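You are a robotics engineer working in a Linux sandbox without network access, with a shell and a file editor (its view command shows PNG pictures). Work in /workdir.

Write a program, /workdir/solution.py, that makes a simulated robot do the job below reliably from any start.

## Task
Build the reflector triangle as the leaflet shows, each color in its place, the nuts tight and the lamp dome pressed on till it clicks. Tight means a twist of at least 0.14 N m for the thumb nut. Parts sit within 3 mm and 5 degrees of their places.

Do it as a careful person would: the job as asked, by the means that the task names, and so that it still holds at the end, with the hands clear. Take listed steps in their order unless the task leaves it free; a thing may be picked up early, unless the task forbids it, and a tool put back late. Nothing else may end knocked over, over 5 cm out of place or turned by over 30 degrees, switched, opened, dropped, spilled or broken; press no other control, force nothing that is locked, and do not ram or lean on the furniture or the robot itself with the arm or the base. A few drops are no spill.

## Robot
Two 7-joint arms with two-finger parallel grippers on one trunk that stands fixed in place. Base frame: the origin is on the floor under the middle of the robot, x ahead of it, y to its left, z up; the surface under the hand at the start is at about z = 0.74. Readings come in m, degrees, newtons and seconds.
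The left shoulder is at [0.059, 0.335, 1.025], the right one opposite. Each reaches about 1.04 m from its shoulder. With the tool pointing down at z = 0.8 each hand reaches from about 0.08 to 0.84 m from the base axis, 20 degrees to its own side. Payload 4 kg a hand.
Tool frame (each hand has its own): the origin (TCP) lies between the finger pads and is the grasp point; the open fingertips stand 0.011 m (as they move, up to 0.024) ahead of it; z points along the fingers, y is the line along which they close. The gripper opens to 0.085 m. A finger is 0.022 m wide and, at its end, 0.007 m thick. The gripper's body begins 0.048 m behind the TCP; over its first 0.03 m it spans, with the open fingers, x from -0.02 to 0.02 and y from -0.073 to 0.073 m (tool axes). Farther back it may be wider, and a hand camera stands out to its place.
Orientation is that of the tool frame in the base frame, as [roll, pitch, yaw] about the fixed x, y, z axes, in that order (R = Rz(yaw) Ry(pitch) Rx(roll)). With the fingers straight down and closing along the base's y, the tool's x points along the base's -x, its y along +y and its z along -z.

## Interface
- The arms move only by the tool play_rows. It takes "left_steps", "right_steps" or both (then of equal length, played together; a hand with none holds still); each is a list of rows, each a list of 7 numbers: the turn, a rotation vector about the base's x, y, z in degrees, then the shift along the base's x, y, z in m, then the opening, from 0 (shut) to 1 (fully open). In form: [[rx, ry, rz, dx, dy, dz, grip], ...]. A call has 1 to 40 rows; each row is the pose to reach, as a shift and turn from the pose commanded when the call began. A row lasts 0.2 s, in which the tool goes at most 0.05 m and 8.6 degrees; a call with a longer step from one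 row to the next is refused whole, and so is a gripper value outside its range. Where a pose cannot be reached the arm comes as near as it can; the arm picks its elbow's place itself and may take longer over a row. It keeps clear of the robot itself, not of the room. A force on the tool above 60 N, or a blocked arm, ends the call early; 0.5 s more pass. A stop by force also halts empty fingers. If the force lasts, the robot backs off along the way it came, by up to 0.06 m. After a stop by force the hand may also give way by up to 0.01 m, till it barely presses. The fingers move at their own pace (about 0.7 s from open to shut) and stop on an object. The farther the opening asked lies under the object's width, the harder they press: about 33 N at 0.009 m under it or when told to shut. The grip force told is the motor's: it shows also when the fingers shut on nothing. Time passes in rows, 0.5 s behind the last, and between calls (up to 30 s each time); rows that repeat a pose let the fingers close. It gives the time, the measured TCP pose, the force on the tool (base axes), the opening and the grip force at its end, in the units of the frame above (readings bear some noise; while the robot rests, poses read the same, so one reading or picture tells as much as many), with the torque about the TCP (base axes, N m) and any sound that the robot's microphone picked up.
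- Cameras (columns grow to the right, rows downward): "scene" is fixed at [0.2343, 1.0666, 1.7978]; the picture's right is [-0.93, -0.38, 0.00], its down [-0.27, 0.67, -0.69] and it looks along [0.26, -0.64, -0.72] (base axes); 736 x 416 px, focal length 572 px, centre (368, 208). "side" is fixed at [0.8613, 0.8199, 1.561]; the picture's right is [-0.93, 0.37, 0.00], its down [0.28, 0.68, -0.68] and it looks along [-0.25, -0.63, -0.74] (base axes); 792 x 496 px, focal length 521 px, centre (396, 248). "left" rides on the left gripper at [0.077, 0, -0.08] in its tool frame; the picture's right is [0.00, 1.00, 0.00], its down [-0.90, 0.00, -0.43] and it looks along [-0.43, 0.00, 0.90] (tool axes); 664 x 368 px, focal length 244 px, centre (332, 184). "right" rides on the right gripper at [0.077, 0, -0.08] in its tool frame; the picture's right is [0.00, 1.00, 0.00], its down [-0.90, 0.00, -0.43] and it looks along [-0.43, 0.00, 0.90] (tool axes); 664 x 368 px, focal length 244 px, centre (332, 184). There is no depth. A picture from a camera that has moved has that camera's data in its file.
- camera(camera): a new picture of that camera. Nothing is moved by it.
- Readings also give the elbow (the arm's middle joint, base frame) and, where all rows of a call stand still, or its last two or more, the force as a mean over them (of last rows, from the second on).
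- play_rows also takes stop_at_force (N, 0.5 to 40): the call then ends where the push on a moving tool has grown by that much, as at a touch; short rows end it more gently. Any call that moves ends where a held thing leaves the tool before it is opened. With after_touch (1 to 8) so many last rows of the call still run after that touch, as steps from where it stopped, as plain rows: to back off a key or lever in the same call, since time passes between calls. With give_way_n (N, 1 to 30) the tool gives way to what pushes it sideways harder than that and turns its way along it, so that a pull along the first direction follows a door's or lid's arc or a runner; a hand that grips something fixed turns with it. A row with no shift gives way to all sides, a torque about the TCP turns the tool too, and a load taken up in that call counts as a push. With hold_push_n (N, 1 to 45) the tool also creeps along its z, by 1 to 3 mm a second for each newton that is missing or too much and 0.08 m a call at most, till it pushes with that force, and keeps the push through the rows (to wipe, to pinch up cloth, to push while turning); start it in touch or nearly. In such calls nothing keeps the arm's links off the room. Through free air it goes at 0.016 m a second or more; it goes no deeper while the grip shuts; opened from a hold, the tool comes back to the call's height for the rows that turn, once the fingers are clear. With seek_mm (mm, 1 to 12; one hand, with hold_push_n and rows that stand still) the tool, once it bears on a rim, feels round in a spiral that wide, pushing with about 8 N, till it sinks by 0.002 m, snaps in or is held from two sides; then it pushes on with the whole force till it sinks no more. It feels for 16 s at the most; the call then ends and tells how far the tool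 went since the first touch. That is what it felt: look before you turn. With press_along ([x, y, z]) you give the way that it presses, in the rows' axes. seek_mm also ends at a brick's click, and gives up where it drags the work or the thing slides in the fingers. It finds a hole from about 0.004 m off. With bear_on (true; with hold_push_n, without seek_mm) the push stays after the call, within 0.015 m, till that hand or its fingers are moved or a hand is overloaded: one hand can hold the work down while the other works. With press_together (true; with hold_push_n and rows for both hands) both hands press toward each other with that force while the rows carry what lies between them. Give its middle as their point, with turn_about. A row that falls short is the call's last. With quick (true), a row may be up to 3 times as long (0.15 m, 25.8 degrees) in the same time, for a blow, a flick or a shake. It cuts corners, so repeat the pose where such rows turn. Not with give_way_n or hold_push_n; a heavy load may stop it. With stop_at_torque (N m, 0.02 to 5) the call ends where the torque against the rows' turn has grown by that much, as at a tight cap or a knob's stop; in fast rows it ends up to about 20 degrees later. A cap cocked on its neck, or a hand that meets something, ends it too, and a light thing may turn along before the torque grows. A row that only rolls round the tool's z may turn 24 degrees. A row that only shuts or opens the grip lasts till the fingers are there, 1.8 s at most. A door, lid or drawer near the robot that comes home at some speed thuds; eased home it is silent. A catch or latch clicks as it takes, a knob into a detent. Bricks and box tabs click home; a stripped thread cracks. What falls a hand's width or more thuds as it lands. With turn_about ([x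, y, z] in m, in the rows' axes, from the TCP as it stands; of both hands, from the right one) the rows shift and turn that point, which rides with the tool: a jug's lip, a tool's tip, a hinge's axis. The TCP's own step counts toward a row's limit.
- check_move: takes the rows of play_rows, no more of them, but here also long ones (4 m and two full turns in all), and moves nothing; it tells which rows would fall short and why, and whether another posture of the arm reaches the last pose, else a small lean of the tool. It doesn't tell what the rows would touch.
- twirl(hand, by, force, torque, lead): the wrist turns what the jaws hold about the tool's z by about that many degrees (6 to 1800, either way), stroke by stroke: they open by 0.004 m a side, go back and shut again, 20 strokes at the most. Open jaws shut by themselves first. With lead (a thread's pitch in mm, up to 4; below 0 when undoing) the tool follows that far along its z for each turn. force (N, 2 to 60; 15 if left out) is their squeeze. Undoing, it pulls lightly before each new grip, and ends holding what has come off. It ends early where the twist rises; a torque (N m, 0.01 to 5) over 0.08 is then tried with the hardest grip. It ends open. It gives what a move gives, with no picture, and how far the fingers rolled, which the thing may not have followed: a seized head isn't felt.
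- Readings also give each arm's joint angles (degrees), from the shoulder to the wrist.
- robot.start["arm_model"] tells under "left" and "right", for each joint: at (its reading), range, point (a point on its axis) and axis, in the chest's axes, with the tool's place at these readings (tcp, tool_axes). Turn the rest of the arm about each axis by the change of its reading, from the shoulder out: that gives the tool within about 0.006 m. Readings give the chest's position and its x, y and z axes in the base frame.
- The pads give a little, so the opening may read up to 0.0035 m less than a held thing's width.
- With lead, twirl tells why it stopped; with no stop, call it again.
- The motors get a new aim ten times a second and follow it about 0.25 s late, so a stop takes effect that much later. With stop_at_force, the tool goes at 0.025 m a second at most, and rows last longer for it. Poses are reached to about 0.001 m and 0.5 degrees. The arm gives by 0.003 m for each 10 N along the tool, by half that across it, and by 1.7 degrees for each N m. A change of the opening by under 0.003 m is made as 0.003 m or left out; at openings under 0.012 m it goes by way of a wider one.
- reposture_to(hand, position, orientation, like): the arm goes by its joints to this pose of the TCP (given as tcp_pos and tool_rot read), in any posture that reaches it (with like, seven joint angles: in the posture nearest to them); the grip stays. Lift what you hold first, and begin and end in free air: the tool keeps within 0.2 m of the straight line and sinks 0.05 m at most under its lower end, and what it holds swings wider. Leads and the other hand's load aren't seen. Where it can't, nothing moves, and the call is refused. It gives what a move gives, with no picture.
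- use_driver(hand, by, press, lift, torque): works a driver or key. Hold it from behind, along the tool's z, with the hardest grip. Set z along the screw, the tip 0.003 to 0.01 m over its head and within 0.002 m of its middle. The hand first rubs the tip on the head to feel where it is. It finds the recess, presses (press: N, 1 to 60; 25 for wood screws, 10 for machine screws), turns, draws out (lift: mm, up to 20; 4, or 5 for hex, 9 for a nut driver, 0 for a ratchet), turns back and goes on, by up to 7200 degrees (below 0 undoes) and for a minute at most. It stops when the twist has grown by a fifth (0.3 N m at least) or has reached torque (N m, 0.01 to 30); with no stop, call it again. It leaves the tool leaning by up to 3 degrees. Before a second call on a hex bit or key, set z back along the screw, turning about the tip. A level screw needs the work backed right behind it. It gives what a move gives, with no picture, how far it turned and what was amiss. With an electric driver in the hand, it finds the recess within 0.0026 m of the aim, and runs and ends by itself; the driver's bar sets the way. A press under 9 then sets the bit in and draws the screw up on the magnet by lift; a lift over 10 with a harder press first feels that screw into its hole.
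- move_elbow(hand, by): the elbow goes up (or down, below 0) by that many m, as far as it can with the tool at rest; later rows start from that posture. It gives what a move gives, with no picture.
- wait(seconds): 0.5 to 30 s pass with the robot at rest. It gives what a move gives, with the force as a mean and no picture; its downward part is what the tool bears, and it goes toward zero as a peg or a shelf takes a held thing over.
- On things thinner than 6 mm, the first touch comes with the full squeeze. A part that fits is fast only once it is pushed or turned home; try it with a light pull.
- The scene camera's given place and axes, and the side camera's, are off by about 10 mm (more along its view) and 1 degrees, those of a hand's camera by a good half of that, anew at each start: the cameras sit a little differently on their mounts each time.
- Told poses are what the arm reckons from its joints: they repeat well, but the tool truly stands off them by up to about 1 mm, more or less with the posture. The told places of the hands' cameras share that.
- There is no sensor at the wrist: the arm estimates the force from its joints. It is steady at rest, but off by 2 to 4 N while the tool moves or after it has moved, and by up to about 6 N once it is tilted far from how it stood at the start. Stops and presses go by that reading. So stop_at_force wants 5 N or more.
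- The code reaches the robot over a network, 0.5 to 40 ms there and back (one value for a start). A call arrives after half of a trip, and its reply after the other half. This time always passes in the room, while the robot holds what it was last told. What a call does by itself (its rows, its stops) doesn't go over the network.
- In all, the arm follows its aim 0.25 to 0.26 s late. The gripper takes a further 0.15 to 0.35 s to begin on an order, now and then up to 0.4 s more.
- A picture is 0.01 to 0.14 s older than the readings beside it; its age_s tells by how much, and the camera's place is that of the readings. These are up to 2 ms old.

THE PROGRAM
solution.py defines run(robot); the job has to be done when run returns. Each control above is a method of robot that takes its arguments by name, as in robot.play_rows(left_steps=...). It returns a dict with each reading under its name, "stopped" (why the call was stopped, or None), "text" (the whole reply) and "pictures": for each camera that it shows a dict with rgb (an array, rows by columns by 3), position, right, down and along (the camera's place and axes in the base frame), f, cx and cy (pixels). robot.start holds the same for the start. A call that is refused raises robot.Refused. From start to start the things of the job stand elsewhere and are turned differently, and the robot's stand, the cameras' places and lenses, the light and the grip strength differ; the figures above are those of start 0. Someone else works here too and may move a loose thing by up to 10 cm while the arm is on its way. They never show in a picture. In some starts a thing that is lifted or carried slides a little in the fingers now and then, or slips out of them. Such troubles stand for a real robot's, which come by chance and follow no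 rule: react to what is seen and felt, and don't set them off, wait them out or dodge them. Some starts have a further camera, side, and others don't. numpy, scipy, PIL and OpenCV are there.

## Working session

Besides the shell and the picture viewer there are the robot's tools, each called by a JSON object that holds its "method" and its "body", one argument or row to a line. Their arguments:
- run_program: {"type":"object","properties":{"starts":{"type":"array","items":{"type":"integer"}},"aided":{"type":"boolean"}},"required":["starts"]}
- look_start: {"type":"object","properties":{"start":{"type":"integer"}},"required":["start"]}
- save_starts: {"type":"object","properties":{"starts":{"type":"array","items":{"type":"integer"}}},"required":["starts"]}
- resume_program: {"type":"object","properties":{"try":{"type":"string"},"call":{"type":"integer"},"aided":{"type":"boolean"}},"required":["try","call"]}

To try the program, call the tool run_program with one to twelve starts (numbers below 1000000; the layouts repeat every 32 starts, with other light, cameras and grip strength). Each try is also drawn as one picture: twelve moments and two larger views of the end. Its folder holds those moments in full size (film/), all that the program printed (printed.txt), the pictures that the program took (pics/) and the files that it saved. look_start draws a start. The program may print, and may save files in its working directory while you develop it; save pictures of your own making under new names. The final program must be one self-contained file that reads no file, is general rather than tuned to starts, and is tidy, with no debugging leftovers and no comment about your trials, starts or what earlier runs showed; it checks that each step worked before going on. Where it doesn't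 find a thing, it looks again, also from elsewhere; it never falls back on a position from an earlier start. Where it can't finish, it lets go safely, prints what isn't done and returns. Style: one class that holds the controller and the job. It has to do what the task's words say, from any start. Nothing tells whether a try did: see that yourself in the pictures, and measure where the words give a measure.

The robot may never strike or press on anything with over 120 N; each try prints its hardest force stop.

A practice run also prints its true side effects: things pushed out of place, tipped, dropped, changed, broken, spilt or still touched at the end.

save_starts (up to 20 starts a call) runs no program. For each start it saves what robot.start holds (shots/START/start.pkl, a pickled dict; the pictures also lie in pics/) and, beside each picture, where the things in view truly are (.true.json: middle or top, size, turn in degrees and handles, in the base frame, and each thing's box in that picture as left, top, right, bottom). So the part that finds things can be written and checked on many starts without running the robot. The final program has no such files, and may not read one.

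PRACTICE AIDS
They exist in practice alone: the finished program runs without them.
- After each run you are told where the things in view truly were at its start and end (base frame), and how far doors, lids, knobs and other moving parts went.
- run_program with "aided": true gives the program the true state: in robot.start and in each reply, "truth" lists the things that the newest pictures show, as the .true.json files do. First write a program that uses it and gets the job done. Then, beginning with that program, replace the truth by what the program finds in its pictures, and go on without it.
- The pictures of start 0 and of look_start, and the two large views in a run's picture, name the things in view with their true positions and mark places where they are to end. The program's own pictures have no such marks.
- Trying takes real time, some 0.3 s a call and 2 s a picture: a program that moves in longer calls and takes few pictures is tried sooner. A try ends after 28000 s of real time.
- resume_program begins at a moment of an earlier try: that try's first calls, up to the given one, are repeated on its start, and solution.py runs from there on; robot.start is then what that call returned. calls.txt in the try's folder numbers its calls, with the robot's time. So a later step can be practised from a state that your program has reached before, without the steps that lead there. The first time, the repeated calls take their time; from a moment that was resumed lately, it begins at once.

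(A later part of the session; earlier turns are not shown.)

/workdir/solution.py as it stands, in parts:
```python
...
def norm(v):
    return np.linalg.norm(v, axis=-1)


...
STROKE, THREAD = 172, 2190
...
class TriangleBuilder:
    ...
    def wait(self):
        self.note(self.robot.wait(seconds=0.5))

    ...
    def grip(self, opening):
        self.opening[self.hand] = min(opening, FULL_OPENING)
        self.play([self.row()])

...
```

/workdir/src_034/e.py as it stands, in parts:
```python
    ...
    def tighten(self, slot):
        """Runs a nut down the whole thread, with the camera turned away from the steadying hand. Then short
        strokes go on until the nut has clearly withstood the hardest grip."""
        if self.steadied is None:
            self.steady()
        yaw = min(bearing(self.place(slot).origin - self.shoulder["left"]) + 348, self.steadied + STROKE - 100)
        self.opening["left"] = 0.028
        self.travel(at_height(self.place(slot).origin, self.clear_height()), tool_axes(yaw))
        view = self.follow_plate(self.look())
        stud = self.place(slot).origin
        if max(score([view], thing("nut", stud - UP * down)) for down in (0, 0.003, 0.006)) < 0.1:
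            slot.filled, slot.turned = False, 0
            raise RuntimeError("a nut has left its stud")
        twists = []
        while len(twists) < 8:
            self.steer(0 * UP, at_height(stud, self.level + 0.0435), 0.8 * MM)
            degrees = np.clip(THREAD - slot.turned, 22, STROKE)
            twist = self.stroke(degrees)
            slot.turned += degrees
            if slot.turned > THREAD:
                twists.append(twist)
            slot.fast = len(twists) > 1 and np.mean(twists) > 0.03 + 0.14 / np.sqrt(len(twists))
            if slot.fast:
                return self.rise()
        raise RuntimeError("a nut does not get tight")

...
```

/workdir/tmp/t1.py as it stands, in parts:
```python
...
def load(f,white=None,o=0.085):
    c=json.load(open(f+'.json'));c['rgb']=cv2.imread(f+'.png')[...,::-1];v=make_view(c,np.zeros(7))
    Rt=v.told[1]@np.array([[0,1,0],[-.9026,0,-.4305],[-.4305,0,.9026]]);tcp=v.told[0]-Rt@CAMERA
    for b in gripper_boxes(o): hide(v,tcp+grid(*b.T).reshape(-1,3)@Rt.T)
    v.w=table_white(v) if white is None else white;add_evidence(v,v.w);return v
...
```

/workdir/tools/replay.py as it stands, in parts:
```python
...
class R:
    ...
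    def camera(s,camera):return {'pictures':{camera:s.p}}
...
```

```bash
cd /workdir && python3 - <<'E'
import re
for s in (257,262,259):
    L=[l.split() for l in open(f'runs/034_start{s}/calls.txt')]
    print(s,len(L))
    # runs of play_rows between cameras
    last=0
    for l in L:
        if l[3]=='camera':
            n=int(l[0])-last
            if n>25: print('  block',last,'->',l[0],'n',n,'t',l[1])
            last=int(l[0])
E
cat tools/build.py; cat src/dev.py
```

```text
257 1070
  block 549 -> 646 n 97 t 870.2
  block 646 -> 751 n 105 t 1039.7
  block 766 -> 806 n 40 t 1114.4
  block 806 -> 912 n 106 t 1285.5
  block 927 -> 974 n 47 t 1380.7
  block 989 -> 1034 n 45 t 1469.5
262 829
  block 524 -> 592 n 68 t 809.5
  block 592 -> 658 n 66 t 928.4
  block 658 -> 760 n 102 t 1092.3
259 838
  block 418 -> 446 n 28 t 558.1
  block 550 -> 654 n 104 t 856.4
  block 654 -> 728 n 74 t 981.9
  block 728 -> 806 n 78 t 1124.2
# usage: build.py final | build.py dev STOP [MAXT] [rundir clock] ; HOOK from env HOOK=file
import sys,pickle,base64,zlib,os
src=''.join(open(f'/workdir/src/{n}.py').read() for n in 'abcde')
if sys.argv[1]=='dev':
    st=None
    if len(sys.argv)>4:
        D=pickle.load(open(sys.argv[4]+'/rec.pkl','rb'));c,s=min(D['snaps'],key=lambda x:abs(x[0]-float(sys.argv[5])));st=base64.b64encode(zlib.compress(s))
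        print(c,[l.strip() for l in open(sys.argv[4]+'/calls.txt') if abs(float(l.split()[1])-c)<0.3])
    src+=f'\nSTOP={sys.argv[2]!r};MAXT={sys.argv[3] if len(sys.argv)>3 else 8};STATE={st!r};CAP={os.environ.get("CAP",4200)};HOOK=None\n'+(open(os.environ['HOOK']).read() if 'HOOK' in os.environ else '')+open('/workdir/src/dev.py').read()
open('/workdir/solution.py','w').write(src);compile(src,'s','exec')


def run(robot):
    import sys,time,pickle,traceback,base64,zlib
    out=sys.stdout;sys.stdout=open('log.txt','w',buffering=1)
    np.set_printoptions(precision=4,suppress=True,linewidth=200)
    rec=[];snaps=[];t0=time.time();G=globals();troubles=[]
    def mm(v):return (np.array(v)*1000).round(1).tolist()
    def ds(p):return f'{p.kind}{p.origin.round(4).tolist()} t{tilt(p):.1f} sc{p.score:.2f} su{p.support:.2f}'
    of=G['fit']
    def lfit(views,body,slack,reaches=(3,2,1.5)):
        r=of(views,body,slack,reaches);c=sys._getframe(1).f_code.co_name
        if c=='line_up_part':rec[views[-1].n].setdefault('fits',[]).append(('check_hold',vars(body).copy(),vars(r).copy()))
        elif c!='measure':
            print(f'    fit[{c}] #{views[-1].n}',ds(r),'moved',mm(r.origin-body.origin),f'yaw {bearing(r.axes[:,0]):.2f}' if r.kind in PLATES else f'score {score(views,r):.2f} tool {mm((r.origin-body.origin)@b.pose()[1])}')
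            rec[views[-1].n].setdefault('fits',[]).append((c,vars(body).copy(),vars(r).copy()))
        return r
    G['fit']=lfit
    om=G['measure']
    def lmeasure(views,part,ground,g=False):
        r=om(views,part,ground,g);print(f'    measure #{views[-1].n}',ds(r),'moved',mm(r.origin-part.origin),[round(float(score([v],r)),2) for v in views])
        rec[views[-1].n].setdefault('fits',[]).append(('measure',vars(part).copy(),vars(r).copy()));return r
    G['measure']=lmeasure
    class D(TriangleBuilder):
        def look(s):
            v=super().look();v.n=len(rec);h=s.hand
            tag='/'.join(f.name for f in traceback.extract_stack()[-5:-1] if f.name not in('look_at','look_down','<listcomp>','next_step','build','run'))
            rec.append(dict(tag=tag,hand=h,told=v.told,centre=v.centre,pose=s.pose(),opening=s.width(),clock=s.now['clock'],held=s.held and vars(s.held).copy()))
            print(f'  look #{v.n}',tag,h,s.now['clock'],s.pose()[0],'q',np.round(s.now[h+'_joint angles']).astype(int).tolist());return v
        def note(s,r):
            super().note(r);t=r['text']
            if 'heard' in t:print('    HEARD',t.partition('heard')[2].split('\n')[0],r['clock'])
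            if 'out of reach' in t or (r['stopped'] and 'as much as was' not in t):print('    TEXT',repr(r['stopped']),t[:300].replace('\n',' | '),s.pose()[0],r[s.hand+'_joint angles'])
        def creep(s,by,force=7):
            r=super().creep(by,force);f=sys._getframe(1)
            if f.f_code.co_name=='feel_in':print('    probe',f.f_locals['slot'].kind,force,r,'at',mm(s.in_hand().origin-f.f_locals['place']),'tool',mm(((s.in_hand().origin-f.f_locals['place'])*[1,1,0])@s.pose()[1])[:2],'w',s.width(),s.now[s.hand+'_ft_force'])
            elif r:print('    touch in',f.f_code.co_name,s.pose()[0],s.now[s.hand+'_ft_force'])
            return r
        def shift(s,by,step=0.015,**o):
            r=super().shift(by,step,**o)
            if sys._getframe(1).f_code.co_name=='press_dome':print('    press',s.pose()[0],s.now['left_ft_force'])
            return r
        def plan(s,part,slots):
            g=super().plan(part,slots);print('    plan',g.hand,'lean %.0f twist %.0f'%(angle(-g.pose[1][:,2],part.axes[:,2]),s.twist(g.hand,*g.pose)),'open',round(g.opening,4),'h',mm((g.pose[0]-part.origin)[2]),g.slot and (mm(g.slot.offset),round(s.twist(g.hand,*g.end))));return g
        def line_up_part(s):
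            a=s.held
            try:super().line_up_part()
            finally:print(f'    CHECK #{len(rec)-1}',a.kind,'tool',mm(s.held.origin-a.origin),f't{tilt(s.in_hand()):.1f}','su',[round(float(f[2]['support']),2) for f in rec[-1].get('fits',[]) if f[0]=='check_hold'])
        def hold(s,body):
            super().hold(body);print('    hold',mm(s.held.origin),'w',s.width(),s.now[s.hand+'_grip_force'])
        def stroke(s,d):
            r=super().stroke(d);print('    stroke',d,round(r,3),s.now['clock']);return r
        def calibrate(s,h):
            super().calibrate(h);print('CAL',h,s.mount[h],ds(s.plate))
        def survey(s):
            super().survey();print('SURVEY',s.board.round(3).tolist(),s.leaflet,s.table)
            for p in sorted(s.loose,key=lambda p:(p.kind,-p.score)):print('    ',ds(p))
        def recover(s):
            print('RECOVER',s.now['clock'])
            try:super().recover()
            except (RuntimeError,robot.Refused) as e:troubles.append(f"{s.now['clock']:.0f}s R:{e}"[:90]);raise
        def next_step(s):
            empty=[x.kind for x in s.slots if not x.filled]
            print('STEP',s.now['clock'],f'real {time.time()-t0:.0f}',empty[:1],len(empty),'loose',' '.join(sorted(f'{p.kind[0]}{p.score*10:.0f}' for p in s.loose)))
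            snaps.append((s.now['clock'],pickle.dumps({k:v for k,v in vars(s).items() if k not in('robot','now') and not callable(v)})));save()
            if empty[:1]==[STOP] or len(troubles)>MAXT or time.time()-t0>CAP or len(snaps)>90:return False
            try:return super().next_step()
            except (RuntimeError,robot.Refused) as e:troubles.append(f"{s.now['clock']:.0f}s {e}"[:90]);raise
    def save():pickle.dump(dict(rec=rec,mount=b.mount,white=b.white,snaps=snaps),open('rec.pkl','wb'))
    b=D(robot)
    if STATE:vars(b).update(pickle.loads(zlib.decompress(base64.b64decode(STATE))))
    try:
        if HOOK:HOOK(b)
        b.build()
    except Exception: traceback.print_exc(file=sys.stdout);traceback.print_exc(file=out)
    save();print('filled',sum(x.filled for x in b.slots),'fast',sum(x.fast for x in b.slots)-14,'clock',b.now['clock'],f'real {time.time()-t0:.0f}',troubles,file=out)
```

```bash
cd /workdir && sed -n '700,755p' runs/034_start257/calls.txt | awk '{printf "%s:%s:%s  ", $1,$2,substr($4,1,4)}'; echo; sed -n '880,915p' runs/034_start257/calls.txt | awk '{printf "%s:%s:%s  ", $1,$2,substr($4,1,4)}'; echo; grep -n "stroke" runs/035_start257/log.txt | awk '{printf "%s:%s ", $3,$4}'; echo; grep -h "stroke" runs/022_start*/log.txt | awk '{printf "%s:%s ", $2,$3}' | sed 's/172:[-0-9.]* //g'; python3 - <<'E'
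import json,glob
d=json.load(open(glob.glob('/workdir/shots/0/pics/*scene.true.json')[0]))
print([t for t in (d if isinstance(d,list) else d['things']) if 'thumb' in t['name']][:1])
E
```

```text
700:972.4:play  701:975.2:play  702:976.5:play  703:978.8:play  704:980.3:play  705:982.5:play  706:983.8:play  707:984.6:play  708:985.7:play  709:986.5:play  710:987.2:play  711:988.3:play  712:989.1:play  713:990.2:play  714:991.0:play  715:991.7:play  716:993.0:play  717:994.7:play  718:996.9:play  719:997.6:play  720:998.4:play  721:999.5:play  722:1000.2:play  723:1001.4:play  724:1002.1:play  725:1003.3:play  726:1004.0:play  727:1005.5:play  728:1006.2:play  729:1007.6:play  730:1008.4:play  731:1009.5:play  732:1010.2:play  733:1011.4:play  734:1012.1:play  735:1013.3:play  736:1014.0:play  737:1015.2:play  738:1015.9:play  739:1017.6:play  740:1018.3:play  741:1019.4:wait  742:1020.5:play  743:1021.4:play  744:1026.3:play  745:1028.5:play  746:1029.4:play  747:1034.3:play  748:1035.8:play  749:1038.7:play  750:1039.7:wait  751:1039.7:came  752:1041.9:play  753:1042.9:wait  754:1042.9:came  755:1047.0:play  
880:1240.3:play  881:1241.1:play  882:1242.2:play  883:1243.7:play  884:1244.5:play  885:1245.3:play  886:1246.5:play  887:1248.0:play  888:1250.4:play  889:1251.2:play  890:1252.3:play  891:1253.2:play  892:1254.3:play  893:1255.1:play  894:1256.5:play  895:1257.2:play  896:1258.4:play  897:1259.3:play  898:1260.6:play  899:1261.4:play  900:1262.5:play  901:1263.3:play  902:1264.3:wait  903:1265.5:play  904:1266.4:play  905:1271.3:play  906:1273.4:play  907:1274.3:play  908:1279.3:play  909:1280.6:play  910:1284.5:play  911:1285.5:wait  912:1285.5:came  913:1288.5:play  914:1289.5:wait  915:1289.5:came  
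172:0.01 172:0.04 172:0.03 172:-0.07 172:0.12 172:0.12 172:0.02 172:0.04 172:-0.01 172:-0.02 172:-0.05 172:0.03 76:0.0 22:0.31 22:0.4 22:0.39 22:0.35 70:0.03 70:0.02 22:0.29 22:0.37 22:0.33 172:-0.03 172:-0.01 172:0.08 172:0.13 172:-0.03 172:0.02 172:0.18 172:-0.01 172:0.1 172:0.07 172:0.08 172:0.08 76:-0.04 22:0.31 22:0.16 22:0.26 22:0.13 70:0.25 70:0.13 22:0.21 22:0.17 22:0.24 172:0.12 172:0.05 172:-0.03 172:0.09 172:-0.01 172:0.06 172:-0.06 172:-0.07 172:-0.01 172:-0.07 172:0.06 172:0.06 76:0.01 22:0.23 22:0.25 22:0.25 22:0.32 70:-0.04 70:-0.07 22:0.23 22:0.27 22:0.26 
#111:tighten/stroke #112:tighten/stroke 126:0.24 #113:tighten/stroke 22:0.05 #114:tighten/stroke 22:0.04 #115:tighten/stroke 22:0.1 #116:tighten/stroke 22:0.17 #117:tighten/stroke 22:0.24 #119:tighten/stroke #120:tighten/stroke 126:0.17 #121:tighten/stroke 22:0.12 #122:tighten/stroke 22:0.23 #124:tighten/stroke #125:tighten/stroke 126:0.18 #126:tighten/stroke 22:0.18 #127:tighten/stroke 22:0.12 #122:tighten/stroke #123:tighten/stroke 126:0.18 #124:tighten/stroke 22:0.51 #125:tighten/stroke 22:0.25 #127:tighten/stroke #128:tighten/stroke 126:0.07 #129:tighten/stroke 22:0.34 #130:tighten/stroke 22:0.29 #132:tighten/stroke #133:tighten/stroke 126:0.37 #134:tighten/stroke 22:0.26 #135:tighten/stroke 22:0.29 #132:tighten/stroke #133:tighten/stroke 126:0.34 #134:tighten/stroke 22:0.1 #135:tighten/stroke 22:0.09 #136:tighten/stroke 22:0.16 #138:tighten/stroke #139:tighten/stroke 126:0.24 #140:tighten/stroke 22:0.21 #141:tighten/stroke 22:0.26 #143:tighten/stroke #144:tighten/stroke 126:0.02 #145:tighten/stroke 22:0.23 #146:tighten/stroke 22:0.23 #111:tighten/stroke #112:tighten/stroke 126:0.29 #113:tighten/stroke 22:0.31 #114:tighten/stroke 22:0.28 #116:tighten/stroke #117:tighten/stroke 126:0.34 #118:tighten/stroke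 22:0.23 #119:tighten/stroke 22:0.28 #121:tighten/stroke #122:tighten/stroke 126:0.32 #123:tighten/stroke 22:0.25 #124:tighten/stroke 22:0.27 #114:tighten/stroke #115:tighten/stroke 126:0.39 #116:tighten/stroke 22:0.33 #117:tighten/stroke 22:0.31 #119:tighten/stroke #120:tighten/stroke 126:0.34 #121:tighten/stroke 22:0.22 #122:tighten/stroke 22:0.17 #124:tighten/stroke #125:tighten/stroke 126:0.4 #126:tighten/stroke 22:0.3 #127:tighten/stroke 22:0.25 #122:tighten/stroke #123:tighten/stroke 126:0.11 #124:tighten/stroke 22:0.24 #125:tighten/stroke 22:0.23 #127:tighten/stroke #128:tighten/stroke 126:0.1 #129:tighten/stroke 22:0.3 #130:tighten/stroke 22:0.23 #132:tighten/stroke #133:tighten/stroke 126:0.1 #134:tighten/stroke 22:0.41 #135:tighten/stroke 22:0.26 #116:tighten/stroke #117:tighten/stroke 126:0.42 #118:tighten/stroke 22:0.34 #119:tighten/stroke 22:0.28 #121:tighten/stroke #122:tighten/stroke 126:0.37 #123:tighten/stroke 22:0.17 #124:tighten/stroke 22:0.16 #126:tighten/stroke #127:tighten/stroke 126:0.36 #128:tighten/stroke 22:0.33 #129:tighten/stroke 22:0.41 #119:tighten/stroke #120:tighten/stroke 126:0.26 #121:tighten/stroke 22:0.15 #122:tighten/stroke 22:0.11 #124:tighten/stroke #125:tighten/stroke 126:0.06 #126:tighten/stroke 22:0.26 #127:tighten/stroke 22:0.35 #129:tighten/stroke #130:tighten/stroke 126:0.22 #131:tighten/stroke 22:0.04 #132:tighten/stroke 22:0.13 #133:tighten/stroke 22:0.24 [{'name': 'thumb nut', 'centre': [0.775, -0.007, 0.757], 'size': [0.022, 0.022, 0.016], 'yaw': 119.0, 'tilt': 0, 'foot_top_z': [0.749, 0.765], 'box': [328, 164, 336, 172]}]
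```

```bash
cd /workdir
cat > tmp/probe1.py <<'E'
import numpy as np
def run(R):
    def play(d,g):
        n=int(abs(d)/23.6)+1
        return R.play_rows(left_steps=[[0,0,d*(i+1)/n,0,0,0,g] for i in range(n)])
    r=R.wait(seconds=0.5)
    def Y():
        q=R.camera(camera='left');y=[t['yaw'] for t in q['truth'] if 'thumb' in t['name'] and np.linalg.norm((np.array(t['centre'])-r['left_tcp_pos'])[:2])<0.012]
        p=[t['yaw'] for t in q['truth'] if 'face' in t['name']]
        o=[t['yaw'] for t in q['truth'] if 'thumb' in t['name']]
        return f"{y[0] if y else o}/{p[0] if p else '?'}"
    print(r['left_tcp_pos'],r['left_tool_rot'],r['left_opening'],Y())
    print([(t['name'],t['centre'],t['yaw']) for t in R.camera(camera='left')['truth'] if 'thumb' in t['name'] or 'plate' in t['name']])
    r=play(0,0);o=[f"F{r['left_grip_force']} {Y()}:{r['left_torque'][2]:.2f}"]
    for i in range(24):
        r=play(-5,0);o.append(f"{Y()}:{r['left_torque'][2]:.2f}:{r['left_opening']*1000:.1f}")
    r=play(0,0.33);o.append(f"open {Y()}:{r['left_torque'][2]:.2f}")
    print(*o)
E
cp tmp/probe1.py solution.py
```

```text
(no output)
```

{"method": "resume_program", "body": {
  "try": "034_start257",
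  "call": 740,
  "aided": true
}}

```text
start 257: the program ran to its end; ended at 1040 s after 55 calls; force stops 0; side effects: tr white1 is still touched; picture: runs/036_start257/film.png
truly, at the start (base frame, m): back plate middle [0.606, 0.07, 0.764], turned -90.0 degrees; white round reflector middle [0.572, -0.169, 0.758], turned -90.0 degrees; red round reflector middle [0.502, -0.102, 0.758], turned -90.0 degrees; yellow round reflector middle [0.775, -0.34, 0.755], turned 80.0 degrees; red round reflector middle [0.449, -0.358, 0.749], turned 99.0 degrees; white round reflector middle [0.551, -0.4, 0.749], turned -177.0 degrees; red round reflector middle [0.698, -0.337, 0.758], turned 24.0 degrees; yellow round reflector middle [0.502, -0.169, 0.758], turned -90.0 degrees; red round reflector middle [0.572, -0.102, 0.758], turned -90.0 degrees; white round reflector middle [0.642, -0.102, 0.758], turned -90.0 degrees; red round reflector middle [0.502, -0.236, 0.758], turned -90.0 degrees; yellow round reflector middle [0.572, -0.236, 0.758], turned -90.0 degrees; red round reflector middle [0.664, -0.212, 0.758], turned 165.0 degrees; flasher unit middle [0.712, 0.205, 0.758], turned -90.0 degrees; orange face plate middle [0.529, 0.35, 0.765], turned 3.0 degrees; thumb nut middle [0.698, -0.132, 0.757], turned 169.0 degrees
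truly, at the end (base frame, m): back plate middle [0.607, 0.073, 0.764], turned -90.0 degrees; white round reflector middle [0.52, 0.172, 0.763], turned -70.0 degrees; red round reflector middle [0.522, 0.023, 0.763], turned -90.0 degrees; yellow round reflector middle [0.521, 0.073, 0.763], turned 128.0 degrees; red round reflector middle [0.65, 0.098, 0.763], turned 99.0 degrees; white round reflector middle [0.522, -0.027, 0.763], turned -136.0 degrees; red round reflector middle [0.651, 0.049, 0.763], turned 55.0 degrees; yellow round reflector middle [0.607, 0.123, 0.763], turned -29.0 degrees; red round reflector middle [0.521, 0.122, 0.763], turned -99.0 degrees; white round reflector middle [0.694, 0.073, 0.763], turned -80.0 degrees; red round reflector middle [0.564, 0.147, 0.763], turned -49.0 degrees; yellow round reflector middle [0.608, 0.023, 0.763], turned -40.0 degrees; red round reflector middle [0.564, -0.002, 0.763], turned -157.0 degrees; flasher unit middle [0.578, 0.073, 0.763], turned -110.0 degrees; orange face plate middle [0.564, 0.098, 0.768], turned 30.0 degrees; thumb nut middle [0.554, 0.114, 0.771], turned -154.0 degrees
[0.5542, 0.1144, 0.7969] [180.0, 0.0, 132.3] 0.0285 -151.0/31.0
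[('back plate', [0.607, 0.073, 0.764], -90.0), ('orange face plate', [0.564, 0.098, 0.768], 31.0), ('thumb nut', [0.554, 0.114, 0.771], -151.0)]
F35.8 -151.0/31.0:-0.07 -151.0/31.0:0.35:21.5 -151.0/31.0:0.29:22.0 -152.0/30.0:0.07:22.0 -152.0/30.0:0.13:22.0 -152.0/30.0:0.07:21.5 -152.0/30.0:0.20:21.3 -152.0/30.0:0.25:21.5 -152.0/30.0:0.27:22.0 -152.0/30.0:0.18:22.0 -152.0/30.0:0.11:22.0 -152.0/30.0:0.14:21.5 -152.0/30.0:0.15:21.3 -153.0/30.0:0.19:21.5 -153.0/30.0:0.35:22.0 -153.0/30.0:0.13:22.0 -153.0/30.0:0.00:22.0 -153.0/30.0:-0.07:21.5 -153.0/30.0:0.20:21.3 -153.0/30.0:0.24:21.5 -153.0/30.0:0.19:21.5 -154.0/30.0:0.17:22.0 -154.0/30.0:0.17:22.0 -154.0/30.0:-0.07:21.5 -154.0/30.0:0.09:21.3 open -154.0/30.0:-0.11
```

```bash
cd /workdir
python3 - <<'E'
p='/workdir/src/e.py';s=open(p).read()
a='''        strokes go on until the nut has clearly withstood the hardest grip."""'''
b='''        strokes go on until the nut has clearly withstood the hardest grip. They differ in length, since the
        twist rises and falls as the pads slip over the nut's facets."""'''
assert a in s;s=s.replace(a,b)
a='np.clip(THREAD - slot.turned, 22, STROKE)';assert a in s
s=s.replace(a,'np.clip(THREAD - slot.turned, 22 + 10 * (len(twists) % 3), STROKE)')
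open(p,'w').write(s)
E
python3 tools/build.py final && cp -r src src_037 && diff solution.py runs/034_start257/solution.py; cat src/b.py src/c.py
```

```text
1381,1382c1381
<         strokes go on until the nut has clearly withstood the hardest grip. They differ in length, since the
<         twist rises and falls as the pads slip over the nut's facets."""
---
>         strokes go on until the nut has clearly withstood the hardest grip."""
1396c1395
<             degrees = np.clip(THREAD - slot.turned, 22 + 10 * (len(twists) % 3), STROKE)
---
>             degrees = np.clip(THREAD - slot.turned, 22, STROKE)


# ---------------------------------------------------------------- pictures

def make_view(picture, mount):
    axes = Rotation.from_matrix(np.array([picture["right"], picture["down"], picture["along"]]).T).as_matrix()
    view = SimpleNamespace(rgb=np.asarray(picture["rgb"]), centre=np.array([picture["cx"], picture["cy"]]) - 0.5,
                           told=(np.array(picture["position"]), axes, picture["f"]))
    view.free = np.zeros(view.rgb.shape[:2], np.uint8)
    view.free[3:-3, 3:-3] = 1
    return remount(view, mount)


def remount(view, mount):
    """Corrects the told camera pose by the mount's turn, shift and focal length error."""
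    position, axes, focal = view.told
    view.position = position + axes @ mount[3:6]
    view.axes = axes @ turn(mount[:3])
    view.focal = focal * (1 + mount[6])
    return view


def project(view, points):
    local = (points - view.position) @ view.axes
    return view.centre + view.focal * local[..., :2] / np.maximum(local[..., 2:], 0.005)


def rays(view, pixels):
    flat = (pixels - view.centre) / view.focal
    return np.concatenate([flat, np.ones_like(flat[..., :1])], -1) @ view.axes.T


def sample(image, pixels, method=cv2.INTER_LINEAR):
    pixels = np.float32(np.clip(pixels, -10, 5000))
    return cv2.remap(image, pixels[..., 0], pixels[..., 1], method)


def in_sight(view, points):
    return sample(view.free, project(view, points)[None], cv2.INTER_NEAREST)[0] > 0


def hide(view, points):
    """Marks the convex body spanned by the points as blocking the view."""
    hull = cv2.convexHull(np.int32(np.round(project(view, points))))
    cv2.fillConvexPoly(view.free, hull, 0)
    cv2.polylines(view.free, [hull], True, 0, 5)


def ramp(value, zero, one):
    return np.clip((value - zero) / (one - zero), 0, 1)


def table_white(view):
    """The colour that this camera gives the bare table."""
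    spots = grid(np.arange(0.32, 0.82, 0.005), np.arange(-0.45, 0.7, 0.005), [0.74]).reshape(-1, 3)
    colours = sample(np.float32(view.rgb), project(view, spots[in_sight(view, spots)])[None])[0]
    bright = colours[colours[:, 1] > 0.7 * np.percentile(colours[:, 1], 90)]
    blueness = bright[:, 2] / (bright[:, 0] + 1)
    return np.median(bright[blueness > 0.85 * np.percentile(blueness, 95)], axis=0)


EDGE_DIRECTIONS = 8
COLOURS = ["red", "orange", "yellow", "green", "pale", "grey", "dark", "wood", "table"]


def add_evidence(view, white):
    """Maps from -100 (against) to 100 (for): one for each direction of an edge, then one for each colour."""
    view.image = view.rgb / np.float32(white)
    image = cv2.GaussianBlur(view.image, (0, 0), 1.0)
    r, g, b = np.moveaxis(image, -1, 0)
    value = np.maximum(np.maximum(r, g), b)
    saturation = (value - np.minimum(np.minimum(r, g), b)) / (value + 0.04)
    hue = (g - b) / np.maximum(r - b, 0.02)
    warm = r >= value
    neutral = ramp(saturation, 0.34, 0.2)
    colours = [warm * ramp(saturation, 0.25, 0.4) * ramp(hue, 0.26, 0.16),
               warm * ramp(saturation, 0.45, 0.6) * ramp(hue, 0.1, 0.18) * ramp(hue, 0.56, 0.48),
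               warm * ramp(saturation, 0.56, 0.68) * ramp(hue, 0.48, 0.58),
               ramp((g - r) / (g + 0.04), 0.1, 0.25),
               neutral * ramp(value, 0.35, 0.5),
               neutral * ramp(value, 0.15, 0.45) * ramp(value, 1.15, 0.85),
               ramp(saturation, 0.45, 0.3) * ramp(value, 0.6, 0.4),
               warm * ramp(saturation, 0.18, 0.3) * ramp(saturation, 0.7, 0.6) * ramp(hue, 0.35, 0.45),
               neutral * ramp(value, 0.55, 0.75)]
    dx, dy = cv2.Sobel(image, -1, 1, 0, scale=1 / 8), cv2.Sobel(image, -1, 0, 1, scale=1 / 8)
    xx, xy, yy = dot(dx, dx), dot(dx, dy), dot(dy, dy)
    soft = np.hypot(norm(cv2.GaussianBlur(dx, (0, 0), 3)), norm(cv2.GaussianBlur(dy, (0, 0), 3)))
    strong = ramp((np.sqrt(xx + yy) - 1.2 * soft) / (value + 0.3), 0.003, 0.016)
    edges = []
    for c, s, _ in np.float32(heading(np.arange(EDGE_DIRECTIONS) * 180 / EDGE_DIRECTIONS)):
        power = c * c * xx + 2 * c * s * xy + s * s * yy
        end = np.int32(np.round([2 * c, 2 * s]))
        crest = cv2.dilate(power, cv2.line(np.zeros((5, 5), np.uint8), 2 - end, 2 + end, 1))
        edges.append(strong * ramp(power / (xx + yy + 1e-9), 0.6, 0.85) * ramp(power / (crest + 1e-9), 0.3, 0.8))
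    view.evidence = np.array([np.int8(np.round(200 * share - 100) * view.free) for share in edges + colours])


def colour_map(view, colour):
    return view.evidence[EDGE_DIRECTIONS + COLOURS.index(colour)] / np.float32(100)


def find_edges(view, points, normals, reach, contrast=None):
    """Searches up to `reach` pixels along each normal. Returns the edges' pixels and which were found."""
    pixels = project(view, points)
    steps = np.arange(-reach - 2, reach + 2.01, 0.25)
    lines = pixels[:, None] + steps[:, None] * normals[:, None]
    across = normals[:, None, ::-1] * [-1, 1]
    profiles = sum(sample(view.image, lines + k * across, cv2.INTER_CUBIC) for k in (-1, 0, 1)) / 3
    slopes = 4 * ndimage.gaussian_filter1d(profiles, 2.5, axis=1, order=1)
    strength = norm(slopes) if contrast is None else slopes @ contrast
    middle = strength[:, 8:-8]
    peaks = middle * (middle >= strength[:, 7:-9]) * (middle >= strength[:, 9:-7])
    best = (peaks * (1 - 0.4 * (steps[8:-8] / reach) ** 2)).argmax(1)
    edges = pixels + normals * steps[8:-8][best, None]
    unhidden = sample(view.free, edges[None], cv2.INTER_NEAREST)[0] > 0
    return edges, (peaks[np.arange(len(best)), best] > 0.018) & unhidden & in_sight(view, points)


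# ---------------------------------------------------------------- outlines and fitting

def thing(kind, origin, axes=np.eye(3)):
    return SimpleNamespace(kind=kind, origin=np.array(origin, float), axes=axes, support=0.0, score=0.0)


def tilt(body):
    return angle(body.axes[:, 2], UP)


def beyond(plate, points):
    """How far the points lie outside a plate's outline."""
    flat = ((points - plate.origin) @ plate.axes)[..., :2]
    radius = norm(CORNERS[0])
    return np.maximum((flat @ -unit(CORNERS)[:, :2].T).max(-1) - radius / 2, norm(flat) - radius) - BORDER


def revolved(profile):
    return (profile[:, None, :1] * heading(np.arange(0, 360, 22.5)) + profile[:, None, 1:] * UP).reshape(-1, 3)


def surface(body):
    """Points on the edges of a body."""
    if body.kind in PARTS:
        points = [revolved(PARTS[body.kind].profile)]
    elif body.kind == "back":
        points = [PLATES["back"].points, SEATS] + [stud + revolved(MM * np.array([(3, 14), (3, 26)])) for stud in STUDS]
    else:
        points = [PLATES["back"].points, SEATS, revolved(COLLAR.profile)]
    return body.origin + np.vstack(points) @ body.axes.T


def plate_outline(view, plate):
    """The plate's outline in this view: points, and their normals in the picture."""
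    shape = PLATES[plate.kind]
    points, normals = plate.origin + shape.points @ plate.axes.T, shape.normals @ plate.axes.T
    wall_seen = dot(view.told[0] - points, normals) > 0
    points = points - np.outer(wall_seen * shape.thickness, plate.axes[:, 2])
    along = unit(project(view, points + 1e-4 * np.cross(plate.axes[:, 2], normals)) - project(view, points))
    return points, along[:, ::-1] * [-1, 1]


def section_outlines(view, profile, feet, axes, count):
    """Outlines of one convex turned section in many poses: points, and their normals in the picture."""
    radii, heights = profile.T
    feet, axes = feet[:, None], axes[:, None]
    sight = unit(feet + axes * heights.mean() - view.position)
    right = unit(np.cross(view.axes[:, 1], sight))
    ring = heading(np.arange(count) * 360 / count)
    normals = outward = ring[:, :1] * right + ring[:, 1:2] * np.cross(sight, right)
    for _ in range(2):
        axial = dot(normals, axes)[..., None]
        radial = normals - axial * axes
        widest = (axial * heights + norm(radial)[..., None] * radii).argmax(-1)
        points = feet + heights[widest][..., None] * axes + radii[widest][..., None] * unit(radial)
        ray = points - view.position
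        normals = unit(outward - sight * (dot(ray, outward) / dot(ray, sight))[..., None])
    return evenly(view, points)


def evenly(view, corners):
    """Evenly spaced points round closed polygons, and their normals in the picture."""
    pixels, count = project(view, corners), corners.shape[1]
    sides = np.roll(pixels, -1, 1) - pixels
    ends = np.cumsum(norm(sides), 1)
    marks = ends[:, -1:] * (np.arange(count) + 0.5) / count
    side = np.arange(len(corners))[:, None], (ends[:, None, :-1] < marks[..., None]).sum(-1)
    rest = ((ends[side] - marks) / (norm(sides[side]) + 1e-9))[..., None]
    return rest * corners[side] + (1 - rest) * np.roll(corners, -1, 1)[side], unit(sides[side])[..., ::-1] * [1, -1]


def part_outlines(view, kind, feet, axes, count):
    """For each section of a part in many poses: its outline, pixels inside it, and what the other section hides."""
    layers = []
    for colour, profile in PARTS[kind].sections:
        points, normals = section_outlines(view, profile, feet, axes, count)
        pixels = project(view, points)
        middle = pixels.mean(1, keepdims=True)
        inner = middle + (pixels - middle) * np.resize([0.85, 0.5, 0.75], count)[:, None]
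        shown = np.ones(pixels.shape[:2], bool)
        layers.append(SimpleNamespace(colour=colour, points=points, normals=normals, pixels=pixels, inner=inner,
                                      edge_shown=shown, inner_shown=shown))
    if len(layers) == 2:
        from_above = dot(view.position - feet, axes) > PARTS[kind].sections[0][1][-1, 1]
        for back, front, behind in ((*layers, from_above), (*layers[::-1], ~from_above)):
            def outside(pixels):
                return (pixels @ front.normals.swapaxes(1, 2) - dot(front.pixels, front.normals)[:, None]).max(-1) > 0.5
            back.inner_shown = outside(back.inner) | ~behind[:, None]
            back.edge_shown = outside(back.pixels) | (~behind[:, None] & (back.colour != front.colour))
    return layers


def outline(view, body):
    if body.kind in PLATES:
        return plate_outline(view, body)
    layers = part_outlines(view, body.kind, body.origin[None], body.axes[None, :, 2], 48)
    return (np.vstack([layer.points[layer.edge_shown] for layer in layers]),
            np.vstack([layer.normals[layer.edge_shown] for layer in layers]))


def fit(views, body, slack, reaches=(3, 2, 1.5)):
    """Moves a body until its outline lies on the pictures' edges. `slack` is how far it may be off at first:
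    along x, y, z in millimetres, then about x, y, z. The last view is trusted; the others may be shifted
    a little. The result's support is the share of its outline that was found."""
    body = thing(body.kind, body.origin, body.axes)
    contrast = PLATES[body.kind].contrast if body.kind in PLATES else None
    prior = np.diag((np.r_[MM * np.array(slack[:3]), np.radians(slack[3:]), [0.5 * MM] * 3] + 1e-6) ** -2)
    moved = np.zeros(9)
    for reach in reaches:
        rows, misses, visible = [], [], 0
        for view in views:
            earlier = view is not views[-1]
            points, normals = outline(view, thing(body.kind, body.origin + earlier * moved[6:], body.axes))
            edges, found = find_edges(view, points, normals, reach, contrast)
            visible += in_sight(view, points).sum()
            pixels = project(view, points)
            slope = np.c_[view.focal * normals, -dot(normals, pixels - view.centre)] @ view.axes.T
            slope /= np.maximum((points - view.position) @ view.axes[:, 2:], 0.005)
            rows.append(np.c_[slope, np.cross(points - body.origin, slope), earlier * slope][found])
            misses.append(dot(edges - pixels, normals)[found])
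        rows, misses, step = np.vstack(rows), np.concatenate(misses), np.zeros(9)
        for scale in (reach, reach / 2, reach / 3, reach / 3):
            weighted = rows.T * 0.5 / (1 + ((misses - rows @ step) / scale) ** 2)
            step = np.linalg.solve(weighted @ rows + prior, weighted @ misses - prior @ moved)
        moved += step
        body.origin, body.axes = body.origin + step[:3], turn(np.degrees(step[3:6])) @ body.axes
        body.support = (abs(misses - rows @ step) < 0.9).sum() / max(visible, 20)
    return body


# ---------------------------------------------------------------- finding the plates, the board and the leaflet

def level_grid(z, cell):
    return grid(np.arange(0.15, 1.0, cell), np.arange(-0.6, 0.95, cell), [z])[:, :, 0]


def mosaic(views, colour, spots):
    """The evidence for a colour at each spot of a grid."""
    seen = sum(sample(np.float32(view.free), project(view, spots)) for view in views)
    return sum(sample(colour_map(view, colour), project(view, spots)) for view in views) / np.maximum(seen, 1)


def search_plate(views, kind, z):
    """The place and turn at which a triangle of the plate's colour best matches the pictures."""
    cell = 0.004
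    spots = level_grid(z, cell)
    coloured = mosaic(views, PLATES[kind].colour, spots)
    offsets = grid(cell * np.arange(-40, 41), cell * np.arange(-40, 41), [0.0])[:, :, 0]
    options = []
    for yaw in range(-60, 60, 4):
        outside = beyond(thing(kind, 0 * UP, turn(UP * yaw)), offsets)
        solid = (outside < 0) & (norm(offsets[:, :, None] - SEATS @ turn(-UP * yaw)).min(-1) > 0.018)
        around = (outside > 0) & (outside < 0.016)
        match = cv2.filter2D(coloured, -1, np.float32(solid / solid.sum() - 0.7 * around / around.sum()),
                             borderType=cv2.BORDER_CONSTANT)
        options.append((match.max(), yaw, spots.reshape(-1, 3)[match.argmax()]))
    _, yaw, spot = max(options, key=lambda option: option[0])
    return thing(kind, spot, turn(UP * yaw))


def find_board(views, plate):
    """The near right and far left corners of the wooden board's top."""
    spots = level_grid(plate.origin[2] - PLATES["back"].thickness, 0.002)
    gain = mosaic(views, "wood", spots) - mosaic(views, "pale", spots) - 0.3
    seed = np.array(np.unravel_index(norm(spots - plate.origin).argmin(), gain.shape))
    low, high = seed - 40, seed + 60
    for axis in (1, 0, 1, 0):
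        running = np.cumsum(np.moveaxis(gain, axis, 0)[:, low[1 - axis]:high[1 - axis]].sum(1))
        low[axis], high[axis] = running[:seed[axis]].argmin(), seed[axis] + running[seed[axis]:].argmax()
    return np.array([spots[tuple(low)], spots[tuple(high)]]) + [MM, MM, 0]


def find_table(views, board):
    """The y of the table's right and left edges."""
    spots = grid(np.arange(0.35, 0.8, 0.01), np.arange(-0.7, 1.1, 0.004), [board[0, 2] - BOARD_THICKNESS])[:, :, 0]
    y = spots[0, :, 1]
    running = np.cumsum(np.where((y > board[0, 1]) & (y < board[1, 1]), 1, mosaic(views, "table", spots).mean(0) - 0.1))
    return y[running.argmin()], y[running.argmax()]


LEAFLET_SLOPE = np.array([0.5, 0.0, 0.866])
LEAFLET_HALF = np.array([0.0, 0.215, 0.0])
BOARD_THICKNESS = 0.009
# The ends of the rails on which the board holds the face plate ready, from the board's far left corner.
RAILS = MM * np.array([[[-249, -103, 8], [-129, -103, 8]], [[-249, -175, 8], [-129, -175, 8]],
                       [[-104, -159, 8], [-104, -119, 8]]])


def find_leaflet(views, board):
    """The middle of the foot of the leaflet behind the board, from the two orange pictures in its lowest row."""
    feet = grid([board[1, 0] + 0.008], np.arange(board[0, 1], board[1, 1], 0.002), [board[1, 2] - BOARD_THICKNESS])[0]
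    spots = feet + np.arange(0.025, 0.075, 0.002)[:, None] * LEAFLET_SLOPE
    printed = np.maximum(mosaic(views, "orange", spots), mosaic(views, "red", spots)).mean(1) + 1
    pictures = ramp(abs(abs(np.arange(-75, 76)) - 49), 22, 0)
    return feet[np.correlate(printed, pictures, "same").argmax(), 0]


def calibrate_mount(views, plate):
    """Finds a hand camera's mount, and the back plate, from views all round it. Also returns the least
    share of the plate's outline that agrees in any of the views."""
    def placed(x):
        return thing("back", plate.origin + x[7:10], turn(UP * x[10]) @ plate.axes)

    def misses(x):
        return [(dot(project(view, outline(remount(view, x[:7]), placed(x))[0]) - edges, normals) + x[11])[found]
                for view, normals, edges, found in matches]

    spread = np.array([1, 1, 1, 0.008, 0.008, 0.008, 0.002, 0.02, 0.02, 0.02, 5, 0.3])
    x = np.zeros(12)
    for reach in (16, 8, 3, 2, 2):
        matches = []
        for view in views:
            points, normals = outline(remount(view, x[:7]), placed(x))
            matches.append((view, normals, *find_edges(view, points, normals, reach, PLATES["back"].contrast)))
        x = least_squares(lambda x: np.concatenate(misses(x) + [x / spread]), x, loss="cauchy",
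                          f_scale=reach / 3, x_scale=spread, max_nfev=12).x
    agreement = min((abs(miss) < 1.5).sum() / max(in_sight(view, outline(view, placed(x))[0]).sum(), 30)
                    for view, miss in zip(views, misses(x)))
    return x[:7], placed(x), agreement


# ---------------------------------------------------------------- finding round parts

def spread_axes():
    """Directions all round, the first one up and the last one down."""
    rings = [(0, 1), (12, 6), (24, 12), (40, 12), (60, 16), (80, 20), (95, 20), (115, 18), (135, 12), (158, 8), (180, 1)]
    return np.array([turn(slant * heading(360.0 * i / count)) @ UP for slant, count in rings for i in range(count)])


ALL_AXES = spread_axes()
POSTURES = [[UP], [-UP], [turn(slant * heading(45.0 * i + slant / 2)) @ UP for slant in (45, 90, 135) for i in range(8)]]


def middle(part):
    return part.origin + part.axes[:, 2] * PARTS[part.kind].height / 2


def posed(kind, centre, axis):
    return thing(kind, centre - axis * PARTS[kind].height / 2, swing(UP, unit(axis + [1e-6, 0, 0])))


def scan(view, kind, centres, axes, span, stride=2):
    """Slides a part, in each of many poses, up to `span` pixels over the picture. Returns for each pose
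    its best score, from -1 to 1, and the pixel at which its centre then lies."""
    centres, axes = np.broadcast_arrays(np.atleast_2d(centres), np.atleast_2d(axes))
    layers = part_outlines(view, kind, centres - axes * PARTS[kind].height / 2, axes, 24)
    edge_count = sum(layer.edge_shown.sum(1, keepdims=True) for layer in layers)
    inner_count = sum(layer.inner_shown.sum(1, keepdims=True) for layer in layers)
    probes = []
    for layer in layers:
        direction = np.round(np.arctan2(layer.normals[..., 1], layer.normals[..., 0]) * EDGE_DIRECTIONS / np.pi)
        colour = np.full(direction.shape, EDGE_DIRECTIONS + COLOURS.index(layer.colour))
        probes += [(layer.pixels, direction % EDGE_DIRECTIONS, 0.5 * layer.edge_shown / edge_count),
                   (layer.inner, colour, 0.35 * layer.inner_shown / inner_count),
                   (layer.pixels + 2.5 * layer.normals, colour, -0.15 * layer.edge_shown / edge_count)]
    pixels, maps, weights = (np.concatenate(column, 1) for column in zip(*probes))
    pixels, (_, height, width) = np.int32(np.round(pixels)), view.evidence.shape
    steps = np.arange(-span, span + 1, stride, dtype=np.int32)[:, None]
    columns = np.clip(pixels[:, None, :, 0] + steps, 0, width - 1)
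    rows = (np.clip(pixels[:, None, :, 1] + steps, 0, height - 1) + np.int32(maps)[:, None] * height) * width
    scores = np.array([view.evidence.take(column[:, None] + row).reshape(len(steps) ** 2, -1) @ weight
                       for column, row, weight in zip(columns, rows, np.float32(weights / 100))])
    return scores.max(1), project(view, centres) + grid(steps[:, 0], steps[:, 0]).reshape(-1, 2)[scores.argmax(1)]


def score(views, part):
    return np.mean([scan(view, part.kind, middle(part), part.axes[:, 2], 2, 1)[0] for view in views])


def on_level(view, pixels, z):
    ray = rays(view, pixels)
    return view.position + ray * (z - view.position[2]) / np.minimum(ray[..., 2:], -0.05)


def detect(view, ground, allowed, astray):
    """All round parts in a picture, roughly. `ground` gives the height under a point and `allowed` whether
    parts are looked for there. The kind that has gone astray is looked for in every posture."""
    height, width = view.free.shape
    spots = on_level(view, grid(np.arange(12, width, 24), np.arange(12, height, 24)).reshape(-1, 2), 0.758)
    spots = spots[in_sight(view, spots) & allowed(spots) & (norm(spots - view.position) < 0.5)]
    candidates = []
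    for kind in PARTS if len(spots) else ():
        for axes in POSTURES[:3 if kind == astray else 2 if kind in ("white", "flasher") else 1]:
            scores, pixels = map(np.array, zip(*(scan(view, kind, spots, axis, 12) for axis in axes)))
            scores, pixels = scores.max(0), pixels[scores.argmax(0), np.arange(len(spots))]
            for best in np.argsort(-scores)[:min(24, (scores > 0).sum())]:
                centre = on_level(view, pixels[best], 0.758)
                z = ground(centre) + PARTS[kind].height / 2
                turned, places = scan(view, kind, on_level(view, pixels[best], z), ALL_AXES, 8)
                likely = np.r_[0, np.argsort(-turned)[:8]]
                turned, places = scan(view, kind, on_level(view, places[likely], z), ALL_AXES[likely], 2, 1)
                pick = (turned - 0.08 * (1 - ALL_AXES[likely, 2]) ** 0.3).argmax()
                part = posed(kind, on_level(view, places[pick], z), ALL_AXES[likely[pick]])
                part.score = turned[pick]
                candidates.append(part)
    parts = []
    for part in sorted(candidates, key=lambda part: -part.score):
        if part.score > 0.25 and allowed(middle(part)) and not any(overlap(part, other) for other in parts):
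            parts.append(part)
    return parts


def overlap(a, b):
    gap = at_height(middle(a) - middle(b), 0)
    return norm(gap) < 0.035 and norm(gap) <= 0.35 * sum(np.ptp(surface(part) @ unit(gap)) for part in (a, b))


def darkness(view, part):
    """From -1 to 1, how dark the picture is where the part should be."""
    return sample(colour_map(view, "dark"), project(view, 0.7 * surface(part) + 0.3 * middle(part))[None]).mean()


def lowest(kind, axis):
    """The height of a part's lowest point over its foot."""
    radii, heights = PARTS[kind].profile.T
    return (heights * axis[2] - radii * norm(axis[:2])).min()


def measure(views, part, ground, grounded=False):
    """The exact pose of a part from two or more pictures, however it lies. A grounded part is known not to
    lie on top of others."""
    scans = [scan(view, part.kind, middle(part), ALL_AXES, 22) for view in views]
    options = []
    for index in [0, -1, *np.argsort(-sum(scores for scores, _ in scans))[:10]]:
        sights = [unit(rays(view, pixels[index])) for view, (_, pixels) in zip(views, scans)]
        across = [np.eye(3) - np.outer(sight, sight) for sight in sights]
        centre = np.linalg.solve(sum(across) + 0.003 * np.eye(3),
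                                 sum(a @ view.position for a, view in zip(across, views)) + 0.003 * middle(part))
        guess = posed(part.kind, centre, ALL_AXES[index])
        level = len(options) < 2
        found = fit(views, guess, (3, 3, 3, 0, 0, 0) if level else (3, 3, 3, 10, 10, 10))
        under = ground(surface(found))
        gap = found.origin[2] + lowest(part.kind, found.axes[:, 2]) - (ground(middle(found)) if level else under.min())
        found.score = score(views, found) - 20 * max(-gap - 0.003, 0)
        resting = level and abs(gap) < 0.003
        if resting:
            sight = unit(middle(found) - views[-1].position)
            found.origin = found.origin - 0.9 * gap * sight * sight[2]
        unpropped = not level and (part.kind == "dome" or abs(tilt(found) - 90) > 55) and np.ptp(under) < 0.002
        bonus = 0.05 * resting + 0.03 * (level and index == 0) - 0.15 * unpropped - 0.25 * (grounded and gap > 0.004)
        options.append((found.score + 0.3 * found.support + bonus, found))
    return max(options, key=lambda option: option[0])[1]
```

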